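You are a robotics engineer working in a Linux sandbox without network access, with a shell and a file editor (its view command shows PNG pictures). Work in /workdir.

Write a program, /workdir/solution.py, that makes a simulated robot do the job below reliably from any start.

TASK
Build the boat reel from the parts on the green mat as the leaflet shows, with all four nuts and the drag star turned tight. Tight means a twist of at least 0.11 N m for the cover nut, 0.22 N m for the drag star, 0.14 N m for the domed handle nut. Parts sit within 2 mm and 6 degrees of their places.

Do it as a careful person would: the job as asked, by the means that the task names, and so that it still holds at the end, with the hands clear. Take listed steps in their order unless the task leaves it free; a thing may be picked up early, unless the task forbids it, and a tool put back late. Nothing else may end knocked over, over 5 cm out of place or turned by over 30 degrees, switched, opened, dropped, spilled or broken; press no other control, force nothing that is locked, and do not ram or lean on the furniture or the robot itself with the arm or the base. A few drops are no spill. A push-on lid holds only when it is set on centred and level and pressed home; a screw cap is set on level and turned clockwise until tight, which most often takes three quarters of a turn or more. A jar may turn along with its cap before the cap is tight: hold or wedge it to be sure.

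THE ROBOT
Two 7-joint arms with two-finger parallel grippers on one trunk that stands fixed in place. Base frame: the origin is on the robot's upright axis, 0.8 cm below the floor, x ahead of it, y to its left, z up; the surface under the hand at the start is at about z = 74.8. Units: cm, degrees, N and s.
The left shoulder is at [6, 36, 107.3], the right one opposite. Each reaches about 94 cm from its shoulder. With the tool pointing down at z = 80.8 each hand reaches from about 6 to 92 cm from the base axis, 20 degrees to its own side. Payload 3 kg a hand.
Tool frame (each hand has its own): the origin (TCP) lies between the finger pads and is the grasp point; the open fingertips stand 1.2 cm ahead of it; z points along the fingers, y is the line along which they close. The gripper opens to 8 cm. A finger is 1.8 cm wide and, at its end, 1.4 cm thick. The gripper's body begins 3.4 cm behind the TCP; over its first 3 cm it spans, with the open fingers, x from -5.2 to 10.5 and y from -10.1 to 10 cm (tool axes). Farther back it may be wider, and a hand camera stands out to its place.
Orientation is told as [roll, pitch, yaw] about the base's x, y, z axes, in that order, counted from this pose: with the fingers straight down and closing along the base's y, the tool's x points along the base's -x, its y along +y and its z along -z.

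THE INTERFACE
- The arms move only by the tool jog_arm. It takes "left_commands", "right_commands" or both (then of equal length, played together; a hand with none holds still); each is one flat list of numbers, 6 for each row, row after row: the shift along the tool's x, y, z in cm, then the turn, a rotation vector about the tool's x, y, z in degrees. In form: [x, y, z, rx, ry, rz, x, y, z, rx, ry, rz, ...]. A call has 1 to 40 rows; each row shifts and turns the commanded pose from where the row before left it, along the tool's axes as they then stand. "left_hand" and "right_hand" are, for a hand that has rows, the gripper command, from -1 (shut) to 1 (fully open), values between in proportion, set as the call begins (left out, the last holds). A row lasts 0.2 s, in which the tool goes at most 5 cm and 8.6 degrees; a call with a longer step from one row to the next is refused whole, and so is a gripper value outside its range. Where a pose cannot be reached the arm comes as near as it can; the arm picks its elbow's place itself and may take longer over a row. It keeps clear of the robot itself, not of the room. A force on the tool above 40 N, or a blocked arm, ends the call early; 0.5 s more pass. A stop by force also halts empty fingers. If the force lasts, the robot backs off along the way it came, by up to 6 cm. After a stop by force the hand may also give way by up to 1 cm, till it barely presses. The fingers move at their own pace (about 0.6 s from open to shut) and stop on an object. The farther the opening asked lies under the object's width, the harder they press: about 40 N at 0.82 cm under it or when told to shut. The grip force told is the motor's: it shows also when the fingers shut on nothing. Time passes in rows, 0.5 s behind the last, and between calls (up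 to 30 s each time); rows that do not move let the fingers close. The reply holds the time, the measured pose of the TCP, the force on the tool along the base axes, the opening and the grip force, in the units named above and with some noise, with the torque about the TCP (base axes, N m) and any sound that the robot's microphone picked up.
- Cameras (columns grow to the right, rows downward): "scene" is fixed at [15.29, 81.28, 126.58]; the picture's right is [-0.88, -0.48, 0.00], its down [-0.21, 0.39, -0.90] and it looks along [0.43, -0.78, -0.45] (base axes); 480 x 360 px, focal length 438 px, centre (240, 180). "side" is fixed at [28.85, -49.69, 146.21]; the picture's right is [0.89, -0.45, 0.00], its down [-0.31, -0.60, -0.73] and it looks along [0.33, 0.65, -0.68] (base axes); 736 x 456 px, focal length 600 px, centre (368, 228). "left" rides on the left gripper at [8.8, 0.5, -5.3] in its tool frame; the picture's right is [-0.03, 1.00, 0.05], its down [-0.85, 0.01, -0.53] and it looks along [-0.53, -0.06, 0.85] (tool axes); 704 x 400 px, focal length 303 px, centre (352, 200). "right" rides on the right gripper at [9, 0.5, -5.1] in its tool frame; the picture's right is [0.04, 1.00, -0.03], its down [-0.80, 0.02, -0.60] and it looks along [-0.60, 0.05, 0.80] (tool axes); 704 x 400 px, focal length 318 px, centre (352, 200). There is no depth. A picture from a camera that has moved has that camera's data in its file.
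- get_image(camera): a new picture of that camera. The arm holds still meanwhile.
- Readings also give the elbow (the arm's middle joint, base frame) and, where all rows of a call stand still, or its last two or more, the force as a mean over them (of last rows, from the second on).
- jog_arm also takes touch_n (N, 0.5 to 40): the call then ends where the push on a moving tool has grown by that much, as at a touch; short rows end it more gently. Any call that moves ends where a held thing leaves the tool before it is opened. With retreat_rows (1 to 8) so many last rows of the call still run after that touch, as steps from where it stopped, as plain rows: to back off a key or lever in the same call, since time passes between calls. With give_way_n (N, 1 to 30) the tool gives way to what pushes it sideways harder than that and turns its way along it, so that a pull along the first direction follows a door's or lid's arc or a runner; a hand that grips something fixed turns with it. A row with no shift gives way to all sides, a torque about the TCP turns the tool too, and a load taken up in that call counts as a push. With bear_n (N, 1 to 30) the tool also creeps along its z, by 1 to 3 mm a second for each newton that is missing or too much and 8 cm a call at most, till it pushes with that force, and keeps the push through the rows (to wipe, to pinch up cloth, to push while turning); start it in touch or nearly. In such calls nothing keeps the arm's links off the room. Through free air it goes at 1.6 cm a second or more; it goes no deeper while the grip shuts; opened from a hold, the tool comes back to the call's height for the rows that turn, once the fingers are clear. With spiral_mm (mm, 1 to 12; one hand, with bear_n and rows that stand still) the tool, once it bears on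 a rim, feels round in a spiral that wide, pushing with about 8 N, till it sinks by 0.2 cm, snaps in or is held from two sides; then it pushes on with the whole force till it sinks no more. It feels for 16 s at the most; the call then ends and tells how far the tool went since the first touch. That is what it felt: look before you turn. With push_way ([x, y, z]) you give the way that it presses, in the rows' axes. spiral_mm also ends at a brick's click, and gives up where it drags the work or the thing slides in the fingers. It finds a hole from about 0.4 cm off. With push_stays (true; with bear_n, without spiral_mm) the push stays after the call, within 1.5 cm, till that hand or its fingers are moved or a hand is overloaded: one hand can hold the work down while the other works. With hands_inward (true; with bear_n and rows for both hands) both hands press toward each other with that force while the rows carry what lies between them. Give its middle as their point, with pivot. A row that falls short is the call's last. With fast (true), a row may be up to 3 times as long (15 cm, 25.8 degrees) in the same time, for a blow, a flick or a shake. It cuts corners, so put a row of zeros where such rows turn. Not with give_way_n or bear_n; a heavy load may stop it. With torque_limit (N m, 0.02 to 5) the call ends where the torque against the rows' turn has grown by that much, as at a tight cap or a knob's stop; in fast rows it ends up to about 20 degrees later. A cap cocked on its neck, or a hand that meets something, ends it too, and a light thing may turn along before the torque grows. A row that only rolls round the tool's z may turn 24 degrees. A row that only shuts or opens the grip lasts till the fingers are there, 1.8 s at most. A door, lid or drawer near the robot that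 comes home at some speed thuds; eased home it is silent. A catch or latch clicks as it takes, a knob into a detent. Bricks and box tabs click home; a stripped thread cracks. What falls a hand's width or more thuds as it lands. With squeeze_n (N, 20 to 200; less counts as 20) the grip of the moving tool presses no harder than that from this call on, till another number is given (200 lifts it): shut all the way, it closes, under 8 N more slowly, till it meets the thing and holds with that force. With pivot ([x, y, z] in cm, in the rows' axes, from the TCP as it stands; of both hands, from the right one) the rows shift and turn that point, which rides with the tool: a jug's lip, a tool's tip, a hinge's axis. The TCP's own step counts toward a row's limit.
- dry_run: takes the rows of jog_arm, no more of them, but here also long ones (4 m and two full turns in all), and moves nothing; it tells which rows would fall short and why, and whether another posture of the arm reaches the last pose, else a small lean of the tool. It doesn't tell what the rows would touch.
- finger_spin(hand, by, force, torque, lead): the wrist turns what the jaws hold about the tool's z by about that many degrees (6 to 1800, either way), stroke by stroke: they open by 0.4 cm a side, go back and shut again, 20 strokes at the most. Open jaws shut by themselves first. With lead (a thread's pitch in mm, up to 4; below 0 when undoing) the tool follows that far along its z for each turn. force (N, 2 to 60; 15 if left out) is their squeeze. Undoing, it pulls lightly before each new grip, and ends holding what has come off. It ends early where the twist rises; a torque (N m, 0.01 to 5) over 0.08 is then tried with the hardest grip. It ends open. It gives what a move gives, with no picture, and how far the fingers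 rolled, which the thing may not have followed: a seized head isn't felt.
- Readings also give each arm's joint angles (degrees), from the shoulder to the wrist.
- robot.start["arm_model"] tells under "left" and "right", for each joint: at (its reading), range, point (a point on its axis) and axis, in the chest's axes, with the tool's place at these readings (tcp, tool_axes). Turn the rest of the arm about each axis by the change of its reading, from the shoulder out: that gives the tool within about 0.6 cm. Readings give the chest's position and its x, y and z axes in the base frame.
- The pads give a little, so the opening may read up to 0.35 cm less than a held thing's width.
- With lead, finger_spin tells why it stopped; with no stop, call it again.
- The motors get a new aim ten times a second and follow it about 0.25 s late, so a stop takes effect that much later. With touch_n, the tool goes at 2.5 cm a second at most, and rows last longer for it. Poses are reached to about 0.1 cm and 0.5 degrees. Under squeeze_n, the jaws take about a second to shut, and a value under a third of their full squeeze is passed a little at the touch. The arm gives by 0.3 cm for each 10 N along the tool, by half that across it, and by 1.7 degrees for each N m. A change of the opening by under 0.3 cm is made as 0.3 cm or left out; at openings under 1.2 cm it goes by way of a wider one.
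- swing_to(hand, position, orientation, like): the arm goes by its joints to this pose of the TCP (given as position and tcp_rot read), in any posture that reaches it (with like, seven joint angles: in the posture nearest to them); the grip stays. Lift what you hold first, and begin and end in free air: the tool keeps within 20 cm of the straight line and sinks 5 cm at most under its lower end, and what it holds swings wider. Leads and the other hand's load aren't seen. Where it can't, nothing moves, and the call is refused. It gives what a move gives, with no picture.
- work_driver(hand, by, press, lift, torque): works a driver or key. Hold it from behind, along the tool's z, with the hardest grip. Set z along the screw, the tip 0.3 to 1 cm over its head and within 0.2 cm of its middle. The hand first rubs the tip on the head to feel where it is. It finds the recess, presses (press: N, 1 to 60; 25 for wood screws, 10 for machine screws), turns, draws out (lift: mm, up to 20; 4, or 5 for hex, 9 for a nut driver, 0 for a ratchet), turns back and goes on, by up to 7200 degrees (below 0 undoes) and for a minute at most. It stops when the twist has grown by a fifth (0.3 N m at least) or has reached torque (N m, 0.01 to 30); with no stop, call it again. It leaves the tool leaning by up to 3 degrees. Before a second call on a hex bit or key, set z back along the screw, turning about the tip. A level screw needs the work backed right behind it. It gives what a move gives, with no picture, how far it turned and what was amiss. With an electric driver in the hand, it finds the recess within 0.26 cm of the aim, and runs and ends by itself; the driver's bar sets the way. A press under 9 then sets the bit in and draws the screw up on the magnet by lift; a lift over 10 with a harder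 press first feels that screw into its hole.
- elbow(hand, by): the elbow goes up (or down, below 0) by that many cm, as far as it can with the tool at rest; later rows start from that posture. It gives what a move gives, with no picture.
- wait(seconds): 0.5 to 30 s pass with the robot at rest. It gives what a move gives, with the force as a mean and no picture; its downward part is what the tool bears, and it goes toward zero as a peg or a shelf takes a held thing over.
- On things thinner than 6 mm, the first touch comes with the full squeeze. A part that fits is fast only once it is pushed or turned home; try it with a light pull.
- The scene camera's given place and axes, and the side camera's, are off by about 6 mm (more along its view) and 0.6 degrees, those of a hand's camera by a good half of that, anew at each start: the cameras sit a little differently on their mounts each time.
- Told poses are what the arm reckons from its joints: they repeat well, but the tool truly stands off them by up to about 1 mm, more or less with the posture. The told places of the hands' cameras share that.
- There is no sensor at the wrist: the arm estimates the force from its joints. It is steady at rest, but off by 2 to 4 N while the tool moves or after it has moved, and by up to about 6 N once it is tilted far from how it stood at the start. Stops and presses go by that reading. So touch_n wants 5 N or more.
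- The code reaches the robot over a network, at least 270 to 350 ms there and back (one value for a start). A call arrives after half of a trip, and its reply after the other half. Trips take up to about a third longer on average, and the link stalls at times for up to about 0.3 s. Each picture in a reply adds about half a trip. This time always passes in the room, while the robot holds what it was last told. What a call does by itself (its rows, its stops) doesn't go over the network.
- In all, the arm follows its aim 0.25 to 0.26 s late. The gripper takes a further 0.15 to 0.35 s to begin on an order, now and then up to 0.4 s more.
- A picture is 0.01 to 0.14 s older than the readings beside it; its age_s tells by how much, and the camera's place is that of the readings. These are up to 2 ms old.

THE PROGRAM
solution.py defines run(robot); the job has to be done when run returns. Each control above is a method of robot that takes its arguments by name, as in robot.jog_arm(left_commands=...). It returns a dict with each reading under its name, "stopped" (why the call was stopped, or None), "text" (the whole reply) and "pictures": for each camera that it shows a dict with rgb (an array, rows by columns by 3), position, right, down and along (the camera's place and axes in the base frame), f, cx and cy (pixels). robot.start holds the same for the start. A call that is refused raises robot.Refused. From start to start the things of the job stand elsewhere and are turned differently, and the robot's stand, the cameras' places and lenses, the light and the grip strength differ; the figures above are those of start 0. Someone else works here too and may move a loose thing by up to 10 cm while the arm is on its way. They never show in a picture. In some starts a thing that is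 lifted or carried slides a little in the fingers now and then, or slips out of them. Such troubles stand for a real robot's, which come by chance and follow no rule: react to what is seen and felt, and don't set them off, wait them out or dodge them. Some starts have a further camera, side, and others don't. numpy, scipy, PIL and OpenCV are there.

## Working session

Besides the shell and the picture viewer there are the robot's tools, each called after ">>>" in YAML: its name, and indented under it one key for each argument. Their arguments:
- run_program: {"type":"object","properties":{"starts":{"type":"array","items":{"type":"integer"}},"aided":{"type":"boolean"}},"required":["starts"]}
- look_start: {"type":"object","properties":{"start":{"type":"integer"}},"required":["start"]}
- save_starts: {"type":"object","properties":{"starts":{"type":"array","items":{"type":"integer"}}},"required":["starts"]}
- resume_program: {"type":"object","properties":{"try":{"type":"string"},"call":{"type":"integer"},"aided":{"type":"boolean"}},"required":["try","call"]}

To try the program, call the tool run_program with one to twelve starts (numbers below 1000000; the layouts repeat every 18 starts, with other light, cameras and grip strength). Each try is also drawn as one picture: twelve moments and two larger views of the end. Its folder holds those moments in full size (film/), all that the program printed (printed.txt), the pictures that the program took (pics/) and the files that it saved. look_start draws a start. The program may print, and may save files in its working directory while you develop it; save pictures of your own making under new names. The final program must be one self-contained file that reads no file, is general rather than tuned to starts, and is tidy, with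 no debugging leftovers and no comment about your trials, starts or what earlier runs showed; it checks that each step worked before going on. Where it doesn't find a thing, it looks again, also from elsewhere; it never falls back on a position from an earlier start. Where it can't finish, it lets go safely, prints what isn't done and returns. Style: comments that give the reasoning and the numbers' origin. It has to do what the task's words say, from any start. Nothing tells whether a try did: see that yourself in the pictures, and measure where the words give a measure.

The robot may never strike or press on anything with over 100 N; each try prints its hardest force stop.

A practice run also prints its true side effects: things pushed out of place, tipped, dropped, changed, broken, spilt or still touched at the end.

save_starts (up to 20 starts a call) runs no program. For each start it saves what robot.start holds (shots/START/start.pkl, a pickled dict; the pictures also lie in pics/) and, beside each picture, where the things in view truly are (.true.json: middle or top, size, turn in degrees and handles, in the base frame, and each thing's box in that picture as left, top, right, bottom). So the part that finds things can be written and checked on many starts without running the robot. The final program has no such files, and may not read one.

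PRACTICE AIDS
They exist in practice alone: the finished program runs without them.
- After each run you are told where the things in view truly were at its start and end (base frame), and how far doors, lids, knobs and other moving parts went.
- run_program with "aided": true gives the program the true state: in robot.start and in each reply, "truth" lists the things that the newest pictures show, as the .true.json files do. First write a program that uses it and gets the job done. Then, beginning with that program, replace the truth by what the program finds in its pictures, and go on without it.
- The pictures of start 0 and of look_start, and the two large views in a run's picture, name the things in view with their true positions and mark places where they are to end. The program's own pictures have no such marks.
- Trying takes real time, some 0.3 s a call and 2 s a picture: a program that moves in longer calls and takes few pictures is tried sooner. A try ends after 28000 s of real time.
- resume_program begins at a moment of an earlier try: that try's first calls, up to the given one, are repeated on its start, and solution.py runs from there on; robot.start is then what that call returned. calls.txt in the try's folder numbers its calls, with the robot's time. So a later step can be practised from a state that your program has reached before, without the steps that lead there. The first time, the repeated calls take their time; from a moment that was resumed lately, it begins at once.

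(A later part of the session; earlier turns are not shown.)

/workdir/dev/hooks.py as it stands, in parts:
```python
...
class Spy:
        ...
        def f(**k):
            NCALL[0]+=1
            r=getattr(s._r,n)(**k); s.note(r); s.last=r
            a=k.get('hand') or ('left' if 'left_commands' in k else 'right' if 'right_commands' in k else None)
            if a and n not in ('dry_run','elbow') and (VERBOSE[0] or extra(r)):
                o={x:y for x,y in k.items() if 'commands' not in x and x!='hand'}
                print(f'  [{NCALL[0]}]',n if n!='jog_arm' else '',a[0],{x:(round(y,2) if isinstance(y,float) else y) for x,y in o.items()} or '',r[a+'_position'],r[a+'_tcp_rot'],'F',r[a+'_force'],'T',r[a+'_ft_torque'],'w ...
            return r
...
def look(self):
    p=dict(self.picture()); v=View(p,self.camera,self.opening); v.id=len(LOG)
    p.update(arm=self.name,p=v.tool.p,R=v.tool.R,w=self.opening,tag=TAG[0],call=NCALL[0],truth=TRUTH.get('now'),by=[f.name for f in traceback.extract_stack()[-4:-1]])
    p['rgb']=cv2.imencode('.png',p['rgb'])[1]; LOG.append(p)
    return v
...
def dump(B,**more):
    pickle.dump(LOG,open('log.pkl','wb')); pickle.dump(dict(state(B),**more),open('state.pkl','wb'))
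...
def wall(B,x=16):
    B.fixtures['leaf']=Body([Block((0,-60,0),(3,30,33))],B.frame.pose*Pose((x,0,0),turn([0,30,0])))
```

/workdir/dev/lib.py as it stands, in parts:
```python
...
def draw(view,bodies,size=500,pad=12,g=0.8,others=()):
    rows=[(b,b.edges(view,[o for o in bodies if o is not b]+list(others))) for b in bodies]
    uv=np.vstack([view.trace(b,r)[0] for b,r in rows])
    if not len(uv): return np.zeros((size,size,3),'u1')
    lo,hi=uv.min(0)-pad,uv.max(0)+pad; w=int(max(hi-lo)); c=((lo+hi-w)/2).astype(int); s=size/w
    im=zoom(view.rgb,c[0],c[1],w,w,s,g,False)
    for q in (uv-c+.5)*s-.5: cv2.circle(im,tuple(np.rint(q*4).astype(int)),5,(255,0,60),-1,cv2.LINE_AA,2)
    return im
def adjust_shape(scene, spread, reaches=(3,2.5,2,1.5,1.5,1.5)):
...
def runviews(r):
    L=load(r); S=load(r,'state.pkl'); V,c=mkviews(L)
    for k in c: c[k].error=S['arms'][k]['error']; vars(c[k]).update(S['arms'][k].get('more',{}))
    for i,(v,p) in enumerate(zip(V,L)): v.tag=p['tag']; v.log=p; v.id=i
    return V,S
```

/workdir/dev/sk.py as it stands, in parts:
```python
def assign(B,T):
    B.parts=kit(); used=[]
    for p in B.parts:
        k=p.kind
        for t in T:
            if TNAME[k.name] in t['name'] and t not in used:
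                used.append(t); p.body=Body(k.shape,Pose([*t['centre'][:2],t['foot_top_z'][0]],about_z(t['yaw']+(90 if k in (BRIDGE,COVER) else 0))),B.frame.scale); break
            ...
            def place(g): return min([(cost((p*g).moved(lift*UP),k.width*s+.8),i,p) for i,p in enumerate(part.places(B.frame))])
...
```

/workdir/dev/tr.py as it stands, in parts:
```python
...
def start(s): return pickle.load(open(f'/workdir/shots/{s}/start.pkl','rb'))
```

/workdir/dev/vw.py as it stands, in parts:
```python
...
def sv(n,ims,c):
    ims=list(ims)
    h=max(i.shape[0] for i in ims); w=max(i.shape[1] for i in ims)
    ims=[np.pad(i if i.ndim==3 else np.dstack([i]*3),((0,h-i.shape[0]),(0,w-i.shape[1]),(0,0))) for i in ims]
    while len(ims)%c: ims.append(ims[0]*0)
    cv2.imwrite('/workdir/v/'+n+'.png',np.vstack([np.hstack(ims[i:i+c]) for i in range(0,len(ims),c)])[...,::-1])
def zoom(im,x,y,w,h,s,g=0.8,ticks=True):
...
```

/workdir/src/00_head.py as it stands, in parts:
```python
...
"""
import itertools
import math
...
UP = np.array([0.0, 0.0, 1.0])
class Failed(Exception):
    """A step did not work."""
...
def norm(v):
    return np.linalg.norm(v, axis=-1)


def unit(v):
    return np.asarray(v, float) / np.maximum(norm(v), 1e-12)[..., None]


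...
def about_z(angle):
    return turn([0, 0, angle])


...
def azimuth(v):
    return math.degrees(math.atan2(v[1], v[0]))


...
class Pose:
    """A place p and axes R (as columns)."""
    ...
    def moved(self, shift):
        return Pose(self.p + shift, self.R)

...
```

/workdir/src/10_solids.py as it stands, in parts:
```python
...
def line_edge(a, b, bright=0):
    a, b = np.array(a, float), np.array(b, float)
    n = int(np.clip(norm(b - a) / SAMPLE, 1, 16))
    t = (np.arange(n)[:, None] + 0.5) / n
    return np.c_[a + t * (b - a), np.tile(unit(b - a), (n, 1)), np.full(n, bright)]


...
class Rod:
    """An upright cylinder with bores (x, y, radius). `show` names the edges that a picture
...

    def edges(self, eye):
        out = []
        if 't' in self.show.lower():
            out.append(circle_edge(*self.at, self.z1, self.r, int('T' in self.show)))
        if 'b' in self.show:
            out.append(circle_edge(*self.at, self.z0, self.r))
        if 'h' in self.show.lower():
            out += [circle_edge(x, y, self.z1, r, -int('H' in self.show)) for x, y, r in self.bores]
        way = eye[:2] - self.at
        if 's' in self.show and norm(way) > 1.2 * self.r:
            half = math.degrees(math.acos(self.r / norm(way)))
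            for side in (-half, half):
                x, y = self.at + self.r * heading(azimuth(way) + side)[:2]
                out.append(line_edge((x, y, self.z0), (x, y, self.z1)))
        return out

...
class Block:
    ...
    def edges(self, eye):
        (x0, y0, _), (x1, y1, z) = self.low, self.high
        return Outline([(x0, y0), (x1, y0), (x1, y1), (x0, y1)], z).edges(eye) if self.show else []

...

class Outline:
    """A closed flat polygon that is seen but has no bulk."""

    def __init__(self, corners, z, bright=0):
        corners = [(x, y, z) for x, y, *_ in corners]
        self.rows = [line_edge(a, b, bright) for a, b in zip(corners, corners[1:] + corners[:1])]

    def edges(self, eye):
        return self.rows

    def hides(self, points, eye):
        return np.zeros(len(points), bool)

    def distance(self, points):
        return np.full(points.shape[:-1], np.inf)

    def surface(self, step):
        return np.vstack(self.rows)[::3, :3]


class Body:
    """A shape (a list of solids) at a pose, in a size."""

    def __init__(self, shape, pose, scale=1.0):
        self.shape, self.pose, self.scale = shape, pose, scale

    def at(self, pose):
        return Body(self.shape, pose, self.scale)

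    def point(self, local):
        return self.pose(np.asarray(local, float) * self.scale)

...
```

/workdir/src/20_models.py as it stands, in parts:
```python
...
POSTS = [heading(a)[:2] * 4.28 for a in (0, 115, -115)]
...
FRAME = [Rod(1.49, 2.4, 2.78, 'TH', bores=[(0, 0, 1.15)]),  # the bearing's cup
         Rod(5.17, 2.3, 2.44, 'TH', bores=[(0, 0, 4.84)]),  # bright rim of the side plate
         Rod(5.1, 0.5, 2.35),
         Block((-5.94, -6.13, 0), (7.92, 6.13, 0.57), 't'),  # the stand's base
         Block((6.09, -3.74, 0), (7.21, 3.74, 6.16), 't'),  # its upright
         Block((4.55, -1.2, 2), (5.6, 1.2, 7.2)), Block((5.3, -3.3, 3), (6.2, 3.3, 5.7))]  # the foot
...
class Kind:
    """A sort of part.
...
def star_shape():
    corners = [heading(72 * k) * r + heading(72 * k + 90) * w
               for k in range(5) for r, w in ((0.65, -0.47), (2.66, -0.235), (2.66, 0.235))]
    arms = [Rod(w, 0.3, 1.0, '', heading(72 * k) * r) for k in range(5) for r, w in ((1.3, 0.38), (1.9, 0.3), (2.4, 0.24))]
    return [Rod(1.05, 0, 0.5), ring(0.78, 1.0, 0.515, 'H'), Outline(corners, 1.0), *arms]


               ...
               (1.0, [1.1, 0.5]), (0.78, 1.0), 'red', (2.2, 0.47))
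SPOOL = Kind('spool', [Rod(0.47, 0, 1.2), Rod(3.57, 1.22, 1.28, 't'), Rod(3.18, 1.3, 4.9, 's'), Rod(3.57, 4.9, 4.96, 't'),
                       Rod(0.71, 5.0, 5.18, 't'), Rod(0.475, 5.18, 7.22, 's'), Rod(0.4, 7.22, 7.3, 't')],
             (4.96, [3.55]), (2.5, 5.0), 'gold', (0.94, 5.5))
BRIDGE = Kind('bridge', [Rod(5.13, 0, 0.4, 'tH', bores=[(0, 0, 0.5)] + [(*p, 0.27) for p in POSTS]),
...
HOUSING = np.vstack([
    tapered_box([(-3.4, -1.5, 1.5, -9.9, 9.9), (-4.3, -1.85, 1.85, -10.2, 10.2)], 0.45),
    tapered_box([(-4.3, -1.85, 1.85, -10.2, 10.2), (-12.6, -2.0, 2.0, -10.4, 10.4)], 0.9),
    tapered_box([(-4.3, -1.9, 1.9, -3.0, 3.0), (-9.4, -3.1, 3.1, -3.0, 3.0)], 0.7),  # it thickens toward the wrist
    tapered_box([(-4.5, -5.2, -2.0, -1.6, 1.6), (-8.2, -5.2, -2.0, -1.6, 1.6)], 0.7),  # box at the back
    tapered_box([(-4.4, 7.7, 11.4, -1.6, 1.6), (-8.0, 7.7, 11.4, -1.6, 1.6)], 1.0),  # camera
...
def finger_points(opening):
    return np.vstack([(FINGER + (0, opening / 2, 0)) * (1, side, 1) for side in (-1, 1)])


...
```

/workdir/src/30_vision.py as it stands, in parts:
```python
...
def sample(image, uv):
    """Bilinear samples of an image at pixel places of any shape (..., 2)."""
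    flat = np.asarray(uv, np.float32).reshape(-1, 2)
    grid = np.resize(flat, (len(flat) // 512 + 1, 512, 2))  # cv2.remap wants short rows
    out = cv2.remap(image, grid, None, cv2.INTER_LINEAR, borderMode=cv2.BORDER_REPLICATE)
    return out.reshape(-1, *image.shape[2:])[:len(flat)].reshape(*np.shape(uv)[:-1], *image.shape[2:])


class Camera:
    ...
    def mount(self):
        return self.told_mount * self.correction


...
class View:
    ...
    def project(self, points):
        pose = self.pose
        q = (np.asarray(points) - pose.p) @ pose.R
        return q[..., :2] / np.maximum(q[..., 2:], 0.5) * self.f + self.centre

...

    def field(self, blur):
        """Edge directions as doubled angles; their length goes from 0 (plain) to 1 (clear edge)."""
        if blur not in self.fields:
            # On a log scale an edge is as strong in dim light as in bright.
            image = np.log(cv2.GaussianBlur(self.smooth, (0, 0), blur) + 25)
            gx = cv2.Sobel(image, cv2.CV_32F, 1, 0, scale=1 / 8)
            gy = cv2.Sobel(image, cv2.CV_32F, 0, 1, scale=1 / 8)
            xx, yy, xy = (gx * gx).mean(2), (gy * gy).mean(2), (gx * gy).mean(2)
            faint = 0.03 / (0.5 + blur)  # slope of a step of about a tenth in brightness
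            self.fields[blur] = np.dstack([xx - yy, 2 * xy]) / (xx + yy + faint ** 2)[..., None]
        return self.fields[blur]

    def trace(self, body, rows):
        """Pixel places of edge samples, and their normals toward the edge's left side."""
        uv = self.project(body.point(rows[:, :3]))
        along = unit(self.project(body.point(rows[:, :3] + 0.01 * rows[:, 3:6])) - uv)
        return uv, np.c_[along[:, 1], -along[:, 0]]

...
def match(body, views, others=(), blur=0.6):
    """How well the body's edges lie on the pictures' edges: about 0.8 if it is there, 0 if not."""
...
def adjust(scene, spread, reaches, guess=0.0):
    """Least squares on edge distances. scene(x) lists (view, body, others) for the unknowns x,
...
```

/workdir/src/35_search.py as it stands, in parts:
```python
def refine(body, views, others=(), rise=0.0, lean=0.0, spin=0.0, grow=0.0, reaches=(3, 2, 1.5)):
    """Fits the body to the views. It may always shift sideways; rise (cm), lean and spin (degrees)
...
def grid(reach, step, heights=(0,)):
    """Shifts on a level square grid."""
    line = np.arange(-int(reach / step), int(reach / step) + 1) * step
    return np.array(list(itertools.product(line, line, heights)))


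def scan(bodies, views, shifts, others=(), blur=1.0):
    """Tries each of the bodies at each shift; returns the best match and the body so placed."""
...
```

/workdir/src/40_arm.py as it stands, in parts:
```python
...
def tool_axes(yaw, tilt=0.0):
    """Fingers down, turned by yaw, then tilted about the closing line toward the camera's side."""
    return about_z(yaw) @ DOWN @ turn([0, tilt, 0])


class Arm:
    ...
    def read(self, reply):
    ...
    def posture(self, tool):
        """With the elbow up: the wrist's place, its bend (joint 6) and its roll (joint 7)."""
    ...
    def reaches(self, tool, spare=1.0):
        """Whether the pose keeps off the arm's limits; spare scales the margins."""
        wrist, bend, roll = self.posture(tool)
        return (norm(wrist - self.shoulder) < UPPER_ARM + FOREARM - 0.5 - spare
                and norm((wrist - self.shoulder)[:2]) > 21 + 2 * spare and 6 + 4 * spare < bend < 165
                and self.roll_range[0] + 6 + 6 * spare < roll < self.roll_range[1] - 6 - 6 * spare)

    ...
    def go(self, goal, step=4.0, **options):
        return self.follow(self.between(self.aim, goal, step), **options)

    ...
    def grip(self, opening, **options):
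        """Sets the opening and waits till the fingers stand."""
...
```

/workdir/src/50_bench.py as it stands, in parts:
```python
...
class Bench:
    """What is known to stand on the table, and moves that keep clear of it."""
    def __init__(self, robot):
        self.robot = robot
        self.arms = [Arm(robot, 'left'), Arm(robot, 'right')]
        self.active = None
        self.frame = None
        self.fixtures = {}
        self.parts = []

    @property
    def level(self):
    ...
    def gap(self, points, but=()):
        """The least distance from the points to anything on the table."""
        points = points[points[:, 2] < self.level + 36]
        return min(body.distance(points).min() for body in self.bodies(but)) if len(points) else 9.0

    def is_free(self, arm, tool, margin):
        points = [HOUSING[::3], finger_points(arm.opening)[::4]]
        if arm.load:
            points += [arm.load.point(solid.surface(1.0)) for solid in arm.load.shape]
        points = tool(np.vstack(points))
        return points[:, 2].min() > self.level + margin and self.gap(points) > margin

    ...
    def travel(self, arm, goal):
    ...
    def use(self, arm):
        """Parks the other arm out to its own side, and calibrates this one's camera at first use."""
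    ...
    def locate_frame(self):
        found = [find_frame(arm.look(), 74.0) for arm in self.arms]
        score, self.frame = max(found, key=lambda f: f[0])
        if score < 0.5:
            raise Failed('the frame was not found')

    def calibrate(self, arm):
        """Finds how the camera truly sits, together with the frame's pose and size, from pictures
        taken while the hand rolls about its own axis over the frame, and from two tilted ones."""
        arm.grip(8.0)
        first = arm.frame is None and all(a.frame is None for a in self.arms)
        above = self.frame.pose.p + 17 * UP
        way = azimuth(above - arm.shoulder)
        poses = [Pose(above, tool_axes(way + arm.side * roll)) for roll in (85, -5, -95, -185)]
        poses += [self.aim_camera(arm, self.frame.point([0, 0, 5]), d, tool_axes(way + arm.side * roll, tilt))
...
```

```bash
cd /workdir && sed -i "s/^STD=(/STD=('stops so far',/" dev/hooks.py && grep -v "stops so far: 1, the hardest at 45 N$" runs/008_start14/printed.txt | cut -c1-260 | head -50; cd dev; python3 - <<'E'
from lib import *
V,S=runviews(8)
ims=[]
for v in V:
    if 'bearing' in v.tag or 'spool' in v.tag:
        im=cv2.resize(v.rgb[:,112:592],None,fx=.8,fy=.8); cv2.putText(im,f'{v.id} {v.tag}',(2,14),0,.5,(255,0,0),1); ims.append(im)
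sv('a',ims,5)
E
```

```text
right [ 0.02  0.04  0.78 -0.04 -0.14 -0.19] [59.55  5.47 74.49] 7.748468917823157 0.9639724192954708 22.410945177078247 [17]
left [-0.03  0.01  0.18 -0.15  0.02 -0.02] [59.48  5.57 74.54] 8.026496484783493 0.9639880699310247 41.830559492111206 [33]
CHECKPOINT 0 33
plan bearing left cost 10.71 yaw 280 tilt 8 place yaw 0 clear 0.19 0.14
  truth [([67.5, 11.4, 75.0], 107.0, 0, 74.5)]
  A [67.55 11.39 74.5 ] 0.84
  B [67.6  11.42 74.4 ] 0.88
  C [67.6  11.42 74.39] 0.90 tool err [ 0.03 -0.07  0.03]
  D [67.7  11.51 74.39] 0.03 w 2.03 38.2 [-5.  13.1  2.7]
  load [-0.04 -0.6   1.74] want [-0.25  0.    1.75]
  [48]  l {'touch_n': 8} [59.67, 6.17, 81.72] [0.6, 7.7, 8.3] F [0.0, -0.4, 0.9] T [0.0, 0.07, 0.17] w 1.94 38.2 stopped in row 9 (left hand): TOUCH
  held [-0.13 -0.57  1.73] 0.24
  held6 [-0.02 -0.58  1.71] [-0.66  2.75 -0.07] 0.22 [([59.7, 6.2, 80.5], 95.0, 1, 80.0)] [59.64  5.61 80.01]
  frame [-0.04  0.02 -0.01] -0.04
  frame [-0.04 -0.01 -0.01] -0.08
  [50]  l  [59.98, 6.06, 81.46] [-1.5, 4.3, 8.5] F [-2.2, 0.0, 2.9] T [-0.14, 0.0, 0.19] w 1.94 37.8 stops so far: 1, the hardest at 45 N | stopped in row 7 (left hand): the force on the tool passed its limit at 45 N (the readings are from after the stop); the
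  err [ 0.5  -0.06  2.9 ]
  [51]  l {'touch_n': 6} [60.06, 5.97, 81.49] [-1.0, 4.6, 8.5] F [-1.4, 0.0, 1.8] T [-0.15, 0.01, 0.19] w 1.94 38.3 stops so far: 1, the hardest at 45 N | stopped in row 4 (left hand): TOUCH
  lowered False foot [ 0.64 -0.3   5.42] seat [0.   0.   2.38] [-1.4  0.   1.8]
  placed [-0.05 -0.01  2.3 ] 0.25 [([58.5, 5.5, 77.7], 83.0, 180, 77.2)] want [59.44  5.56 76.83]
CHECKPOINT 1 57
plan spool left cost 0.75 yaw 10 tilt 0 place yaw -60 clear 1.34 0.79
  truth [([67.6, -4.6, 78.2], -60.0, 0, 74.7)]
  A [67.58 -4.61 74.7 ] 0.65
  B [67.64 -4.68 74.37] 0.72
  C [67.65 -4.68 74.38] 0.72 tool err [-0.04 -0.03  0.06]
  D [67.64 -4.68 74.38] 0.74 w 0.98 38.5 [ 0.  -1.1  0.4]
  load [-0.03 -0.01  6.48] want [0.  0.  6.5]
  held [-0.03 -0.01  6.48] 0.73
  held6 [-0.04 -0.01  6.48] [ 0.07 -0.06  0.  ] 0.73 [([59.4, 5.7, 83.1], -62.0, 1, 79.6)] [59.43  5.64 79.25]
  frame [-0.01 -0.    0.02] 0.07
  frame [-0.03  0.01 -0.02] 0.06
  err [-0.06  0.02  1.36]
  [75]  l {'touch_n': 6} [59.55, 5.6, 84.19] [0.4, -0.2, -51.7] F [-0.6, 0.9, -2.6] T [-0.31, 0.0, 0.11] w 0.94 38.2 stops so far: 1, the hardest at 45 N | stopped in row 8 (left hand): TOUCH
  lowered False foot [ 0.13 -0.01  3.29] seat [0.  0.  2.4] [-0.6  0.9 -2.6]
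  placed [-0.01  0.02  2.43] 0.18 [([59.6, 5.6, 81.5], -61.0, 3, 77.8)] want [59.46  5.58 76.84]
CHECKPOINT 2 81
plan bridge left cost 0.86 yaw 50 tilt 4 place yaw 50 clear 1.50 1.41
  truth [([39.9, 31.7, 78.1], 146.0, 0, 74.5)]
  A [39.95 31.65 74.5 ] 0.89
  B [39.97 31.57 74.36] 0.91
  C [39.96 31.58 74.4 ] 0.89 tool err [-0.05  0.09 -0.05]
  D [39.9  31.55 74.4 ] 0.88 w 0.98 38.2 [-0.8 -0.4  1.3]
  load [-2.1  -1.98  4.93] want [-1.98 -1.93  4.99]
  held [-2.08 -1.98  4.93] 0.83
  held6 [-2.06 -1.97  4.9 ] [-0.16  0.01  0.25] 0.84 [([59.3, 5.4, 90.9], -83.0, 1, 87.3)] [59.35  5.49 87.2 ]
  frame [-0.01  0.01  0.03] 0.06
  frame [-0.03 -0.03  0.01] -0.05
  err [-0.    0.01  4.15]
  [99]  l {'touch_n': 6} [56.94, 5.2, 90.55] [0.2, 4.1, 58.3] F [0.7, 0.1, -0.5] T [0.04, 0.09, 0.11] w 0.94 37.7 stops so far: 1, the hardest at 45 N | stopped in row 8 (left hand): TOUCH
```

View /workdir/v/a.png

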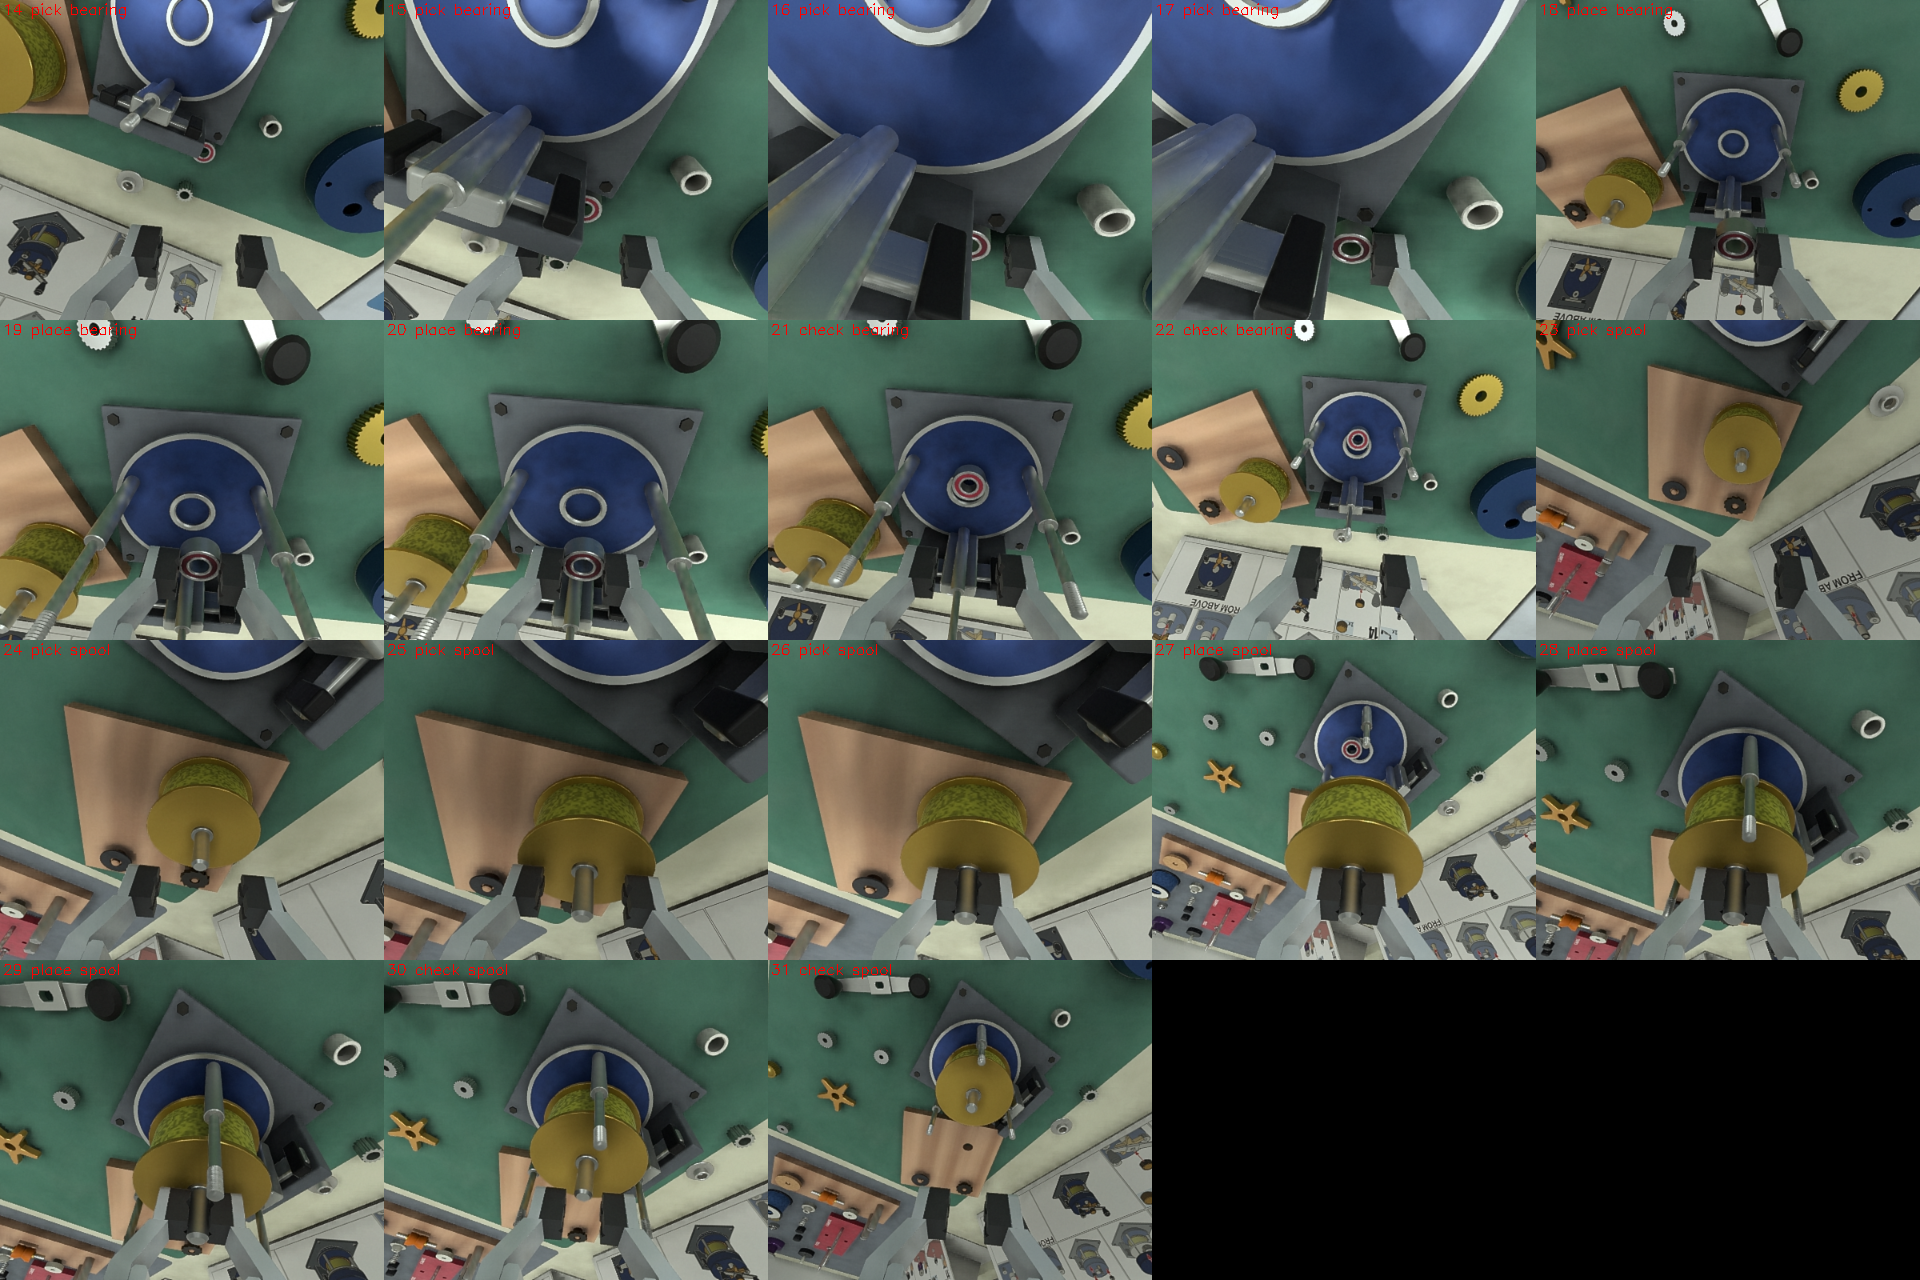

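```bash
cd /workdir/dev; python3 - <<'E'
from lib import *
V,S=runviews(8); W,_=runviews(7)
ims=[]
for v in (V[23],V[22],W[13],W[30],V[1],W[45]):
    p=v.tool([0,v.opening/2+.8,-.3]); uv=v.project(p); w=130; x0,y0=int(uv[0]-w/2),int(uv[1]-w/2); k=600/w
    im=zoom(v.rgb,x0,y0,w,w,k,.6,False)
    for q in [(x,v.opening/2+y,z) for x in(-.9,.9) for y in (0,1.3) for z in (1.2,-.6)]:
        q=(v.project(v.tool(q))-(x0,y0)+.5)*k; cv2.circle(im,tuple(q.astype(int)),2,(255,0,0),-1)
    ims.append(im)
sv('a',ims,3)
E
```

```text
(no output)
```

View /workdir/v/a.png

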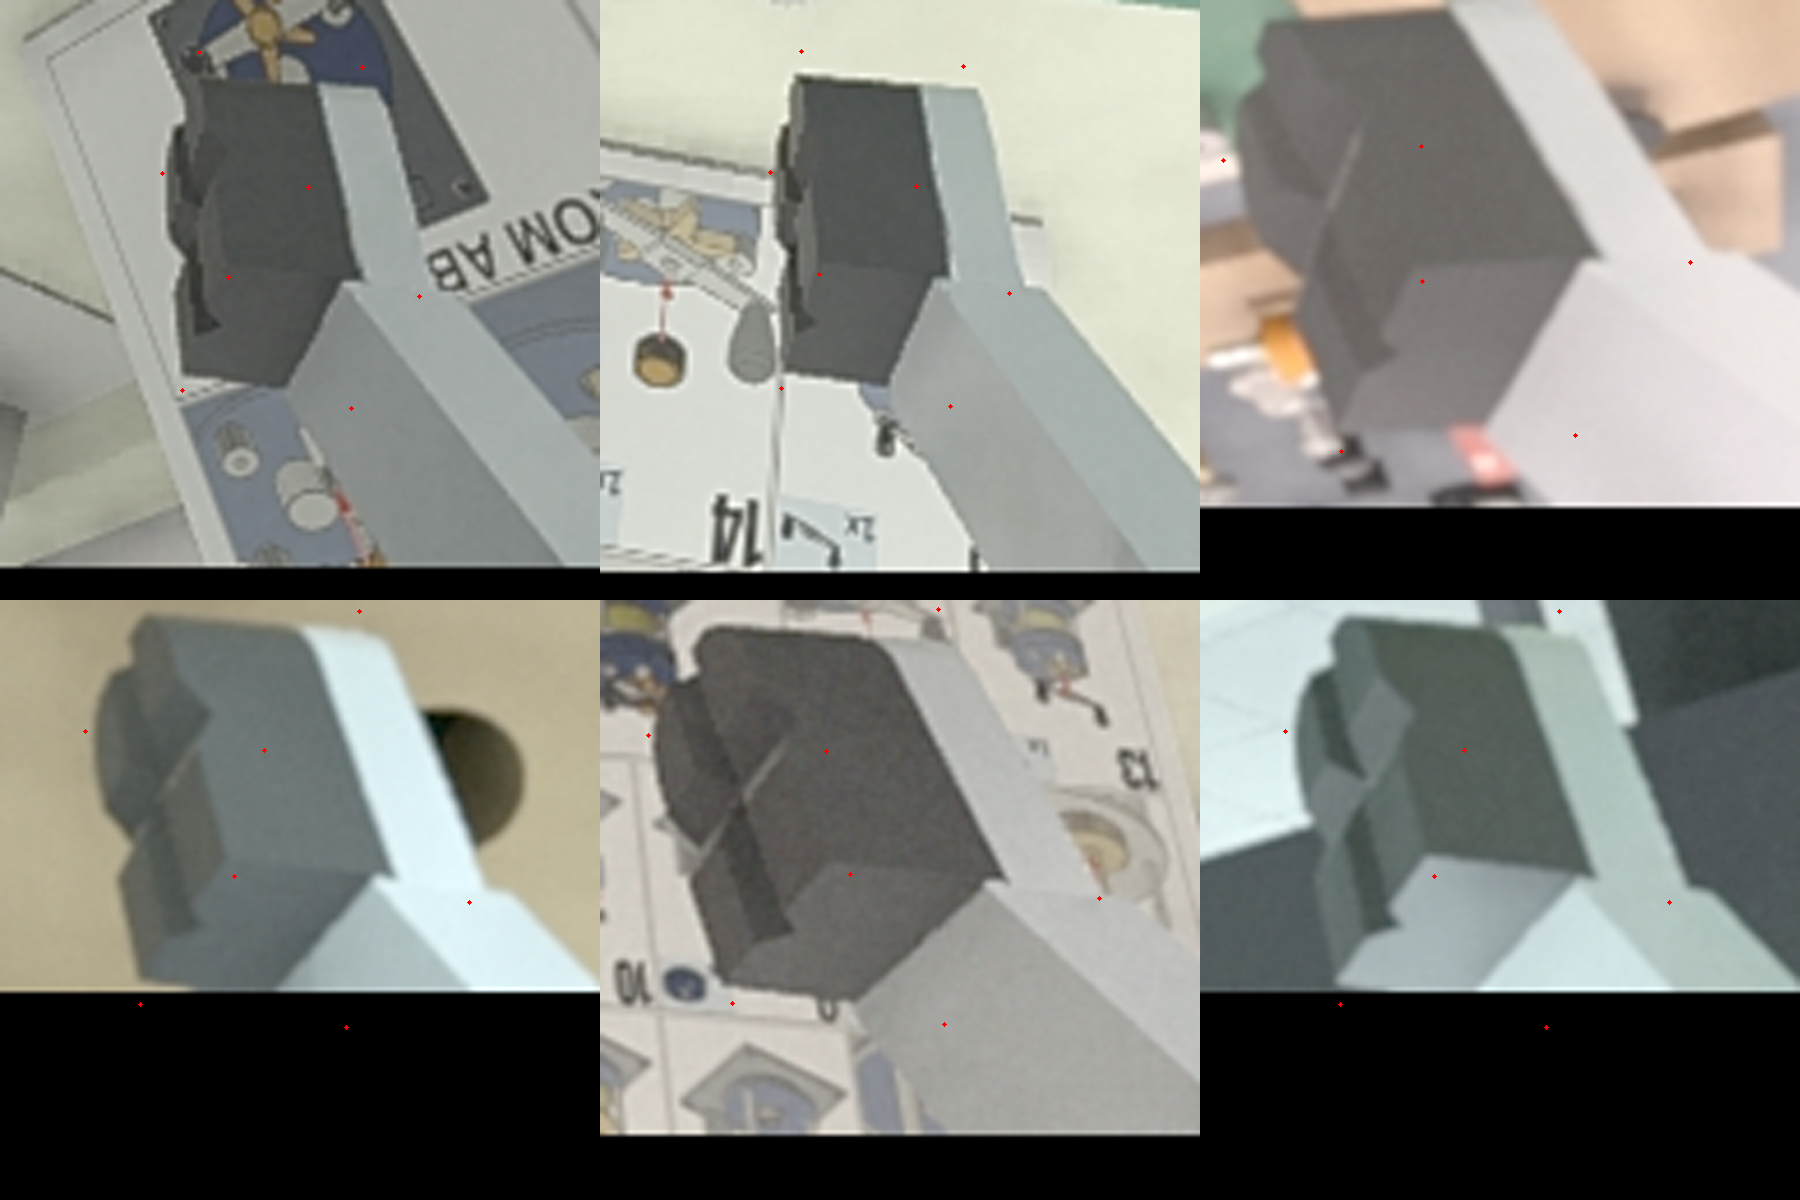

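```bash
cd /workdir/dev; cat > m4.py <<'E'
from lib import *
class Lines(Outline):
    def __init__(s,rows): s.rows=rows
def seams(w,x1,y1,y2,z2):
    R=[]
    for side in(-1,1):
        R+=[line_edge((x1,side*(w/2+y1),.75),(x1,side*(w/2+y1),-.45),side),line_edge((.75,side*(w/2+y2),z2),(-.75,side*(w/2+y2),z2),side)]
    return [Lines(R)]
ims=[]
for r in (6,7,8):
    V,S=runviews(r)
    for a in('left','right'):
        vs=[v for v in V if v.log['arm']==a and (v.opening>2.5 or 'check' in v.tag)][:20]
        for v in vs: v.clear[3:-3,3:-3]=1
        D=np.array([.9,.95,.85,-.55])
        sc=lambda x:[(v,Body(seams(v.opening,*(D+x)),v.tool),()) for v in vs]
        x,C=adjust_shape(sc,[.2]*4,(8,6,4,2,1.5,1.5)); print(r,a,D+x,np.sqrt(np.diag(C)),sorted({round(v.opening,1) for v in vs}),[round(match(b,[v]),2) for v,b,_ in sc(x)][:3])
        v,b,_=sc(x)[-1]; ims.append(draw(v,[b],600)[200:400])
sv('a',ims,2)
E
python3 m4.py
```

```text
6 left [ 0.513  1.171  0.947 -0.397] [0.119 0.078 0.141 0.121] [8.0] [0.76, 0.75, 0.77]
6 right [ 0.165  1.359  1.068 -0.246] [0.023 0.014 0.015 0.015] [8.0] [0.58, 0.57, 0.56]
7 left [ 0.793  0.98   0.781 -0.581] [0.016 0.011 0.011 0.009] [8.0] [0.83, 0.83, 0.83]
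7 right [ 1.471  0.597  0.838 -0.535] [0.051 0.03  0.155 0.126] [8.0] [0.76, 0.72, 0.73]
8 left [ 0.857  0.94   0.797 -0.544] [0.009 0.004 0.003 0.004] [1.8, 2.9, 3.7, 3.9, 8.0] [0.85, 0.85, 0.85]
8 right [ 0.206  1.366  1.122 -0.303] [0.075 0.053 0.047 0.034] [8.0] [0.63, 0.62, 0.62]
```

```bash
cd /workdir && python3 - <<'E'
s=open('src/10_solids.py').read()
a=s.index('class Outline:'); b=s.index('    def edges(self, eye):\n        return self.rows')
s=s[:a]+'''class Lines:
    """Edges that are seen but have no bulk."""

    def __init__(self, rows):
        self.rows = rows

'''+s[b:]
s=s.replace('''class Body:''','''def outline(corners, z, bright=0):
    """A closed level polygon."""
    corners = [(x, y, z) for x, y, *_ in corners]
    return Lines([line_edge(a, b, bright) for a, b in zip(corners, corners[1:] + corners[:1])])


class Body:''').replace('Outline(','outline(')
open('src/10_solids.py','w').write(s)
s=open('src/20_models.py').read().replace('Outline(','outline(')
s=s.replace('''SPOOL = Kind('spool', [Rod(0.47, 0, 1.2), Rod(3.57, 1.22, 1.28, 't'), Rod(3.18, 1.3, 4.9, 's'), Rod(3.57, 4.9, 4.96, 't'),
                       Rod(0.71, 5.0, 5.18, 't'), Rod(0.475, 5.18, 7.22, 's'), Rod(0.4, 7.22, 7.3, 't')],
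             (4.96, [3.55]), (2.5, 5.0), 'gold', (0.94, 5.5))''','''SPOOL = Kind('spool', [Rod(0.47, 0, 1.0), Rod(3.57, 1.02, 1.08, 't'), Rod(3.18, 1.1, 4.7, 's'), Rod(3.57, 4.7, 4.76, 't'),
                       Rod(0.71, 4.8, 4.98, 't'), Rod(0.475, 4.98, 7.02, 's'), Rod(0.4, 7.02, 7.1, 't')],
             (4.76, [3.55]), (2.5, 4.8), 'gold', (0.94, 5.3))''')
s+='''def pad_seams(opening):
    """The lines where the black pads meet the light fingers, as the hand's own camera sees them."""
    rows = []
    for side in (-1, 1):
        front, back = side * (opening / 2 + 0.94), side * (opening / 2 + 0.8)
        rows += [line_edge((0.87, front, 0.75), (0.87, front, -0.45), side),
                 line_edge((0.75, back, -0.55), (-0.75, back, -0.55), side)]
    return [Lines(rows)]


'''
open('src/20_models.py','w').write(s)
s=open('src/30_vision.py').read()
s=s.replace('''    def field(self, blur):''','''    def with_fingers(self):
        """The same view with the fingers not masked."""
        view = copy.copy(self)
        view.clear = np.pad(np.ones_like(self.clear)[3:-3, 3:-3], 3)
        return view

    def field(self, blur):''')
open('src/30_vision.py','w').write(s)
s=open('src/00_head.py').read().replace('import itertools','import copy\nimport itertools')
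open('src/00_head.py','w').write(s)
s=open('src/50_bench.py').read()
a=s.index('    def calibrate(self, arm):')
s=s[:a]+'''    def overhead(self, arm, eyes):
        """Tool poses, all turned alike, that put the camera at these places looking down; None if out of reach."""
        way, now = azimuth(eyes[0] - arm.shoulder), arm.posture(arm.aim)[2]
        for tilt in (32, 22, 10):
            for roll in sorted((-180, -135, -90, -45, 0, 45, 90), key=lambda roll: abs(roll - now) + roll % 180):
                axes = tool_axes(way + arm.side * roll, tilt)
                poses = [Pose(eye - axes @ arm.camera.mount.p, axes) for eye in eyes]
                if all(arm.reaches(pose) and self.is_free(arm, pose, 2.0) for pose in poses):
                    return poses
        return None

    def calibrate(self, arm):
        """Takes pictures of the frame from five places, each with another opening of the fingers."""
        ahead = unit((self.frame.pose.p - arm.shoulder) * (1, 1, 0))
        axes = np.array([ahead, np.cross(UP, ahead), UP])
        eyes = self.frame.pose.p + np.array([(0, 0, 36), (-2, 10, 27), (4, 0, 26), (-2, -10, 27), (-5, 0, 24)]) @ axes
        poses = next(filter(None, (self.overhead(arm, eyes - back * ahead) for back in range(0, 20, 2))), None)
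        if poses is None:
            raise Failed(f'the {arm.name} camera cannot be brought over the frame')
        views = []
        for pose, opening in zip(poses, (0.5, 2.0, 4.0, 6.0, 8.0)):
            self.travel(arm, pose)
            arm.grip(opening)
            views.append(arm.look())
        self.frame = arm.frame = calibrated(arm.camera, views, self.frame)
        self.views += views


'''
s=s.replace("        self.parts = []\n","        self.parts = []\n        self.views = []\n")
open('src/50_bench.py','w').write(s)
open('src/35_search.py','a').write('''def calibrated(camera, views, rough):
    """Sets the camera's error and returns the frame. The hand's known shifts between the views give
    the frame's size and the camera's turn; the fingers in the pictures give the camera's place."""
    def scene(x):
        camera.error = x[:6]
        frame = Body(FRAME, Pose(rough.pose.p + x[6:9], about_z(rough.pose.yaw + x[9])), rough.scale + x[10])
        return [(view, frame, ()) for view in views] + fingers

    # The told camera pose is too far off for one edge search, so each thing is first found alone.
    camera.error = np.zeros(6)
    fingers = [(view.with_fingers(), Body(pad_seams(view.opening), view.tool), ()) for view in views]
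    shifts = grid(1.2, 0.06, np.arange(-1.2, 1.21, 0.06)) @ views[0].tool.R.T
    shift = shifts[sum(contrasts(view, seams, shifts) for view, seams, _ in fingers).argmax()]
    marks = [np.array([(*post, z) for post in POSTS for z in (2.4, 9)])] * len(views)
    marks += [np.array([(0, y, 0) for y in (-4, 4)])] * len(views)
    alone = [refine(scan([rough], [view], grid(2.0, 0.2, np.arange(-2, 2.1, 0.5)), blur=1.5)[1], [view],
                    rise=1, lean=1, spin=3, grow=0.03, reaches=(5, 3, 2, 1.5)) for view in views]
    alone += [seams.at(seams.pose.moved(shift)) for _, seams, _ in fingers]
    seen = [view.project(body.point(points)) for view, body, points in zip(views * 2, alone, marks)]
    spread = np.array([0.4] * 3 + [0.5] * 3 + [1, 1, 1, 2, 0.04])

    def misfit(x):
        return np.concatenate([(view.project(body.point(points)) - uv).ravel()
                               for (view, body, _), points, uv in zip(scene(x), marks, seen)] + [x / spread])

    guess = optimize.least_squares(misfit, np.zeros(11), loss='soft_l1').x
    return scene(adjust(scene, spread, (2.5, 1.5, 1.5), guess)[0])[0][1]


def contrasts(view, body, shifts):
    """For each shift of the body, how much brighter its edges are on the side that should be."""
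    rows = body.edges(view)[::2]
    step = 1.5 * view.trace(body, rows)[1] * rows[:, 6:]
    uv = view.project(body.point(rows[:, :3])[None] + shifts[:, None])
    grey = np.log(view.smooth.mean(2) + 25)
    return np.clip(sample(grey, uv + step) - sample(grey, uv - step), -0.4, 0.4).sum(1)


''')
E
cat > dev/e7.py <<'E'
def run(robot):
    robot=Spy(robot); B=Bench(robot); L,R=B.arms; t=time.time(); T=robot.start['truth']; more={}
    try:
        B.locate_frame(); assign(B,T); wall(B)
        for a in (R,L):
            TAG[0]='cal'; B.use(a); print(a.name,a.camera.error,a.frame.pose.p,'%.2f %.4f'%(a.frame.pose.yaw,a.frame.scale),round(time.time()-t),NCALL)
            TAG[0]='survey'
            for x,y in ((10,0),(10,22*a.side),(-3,22*a.side),(-16,22*a.side),(-16,0)):
                P=B.overhead(a,[B.frame.pose([x,y,26])])
                if P and (y or a is min(B.arms,key=lambda a:norm(a.shoulder-B.frame.pose.p))): B.travel(a,P[0]); a.look()
                elif not P: print('no view',x,y)
            if more: continue
            TAG[0]='roll'; above=B.frame.pose.p+17*UP; way=azimuth(above-a.shoulder)
            P=[Pose(above,tool_axes(way+a.side*roll)) for roll in (-180,0)]
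            if not all(a.reaches(p) for p in P): continue
            for p in P: B.travel(a,p); v=a.look(); f=refine(B.frame,[v],spin=1,rise=.3); print('roll',f.pose.p-B.frame.pose.p,(f.pose.p-B.frame.pose.p)@v.tool.R)
            spots=[Pose(B.frame.pose([x,y,1.2]),tool_axes(way)) for x in range(-20,-9) for y in range(-14,15,2)]
            sp=max(spots,key=lambda p:min(2,B.gap(p(np.vstack([HOUSING[::4],finger_points(0)[::4]]))))-.02*norm(p.p-B.frame.pose.p))
            B.travel(a,sp.moved(10*UP)); a.grip(0); a.go(sp.moved(.6*UP),1,touch_n=6,rest=2); a.go(sp.moved(-.6*UP),.08,touch_n=5); a.read(robot.wait(seconds=.5))
            print('TOUCH level',a.pose.p[2]-1.2,'frame',B.level,a.force); more['touch']=(a.name,a.pose.p); a.shift(10*UP); a.grip(8)
        print('true',np.mean([t['foot_top_z'][0] for t in T if any(n in t['name'] for n in('nut','cover','bridge','star'))]),round(time.time()-t),NCALL)
    finally: dump(B,**more)
E
dev/b.sh sk.py e7.py
```

```text
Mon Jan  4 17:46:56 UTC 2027
```

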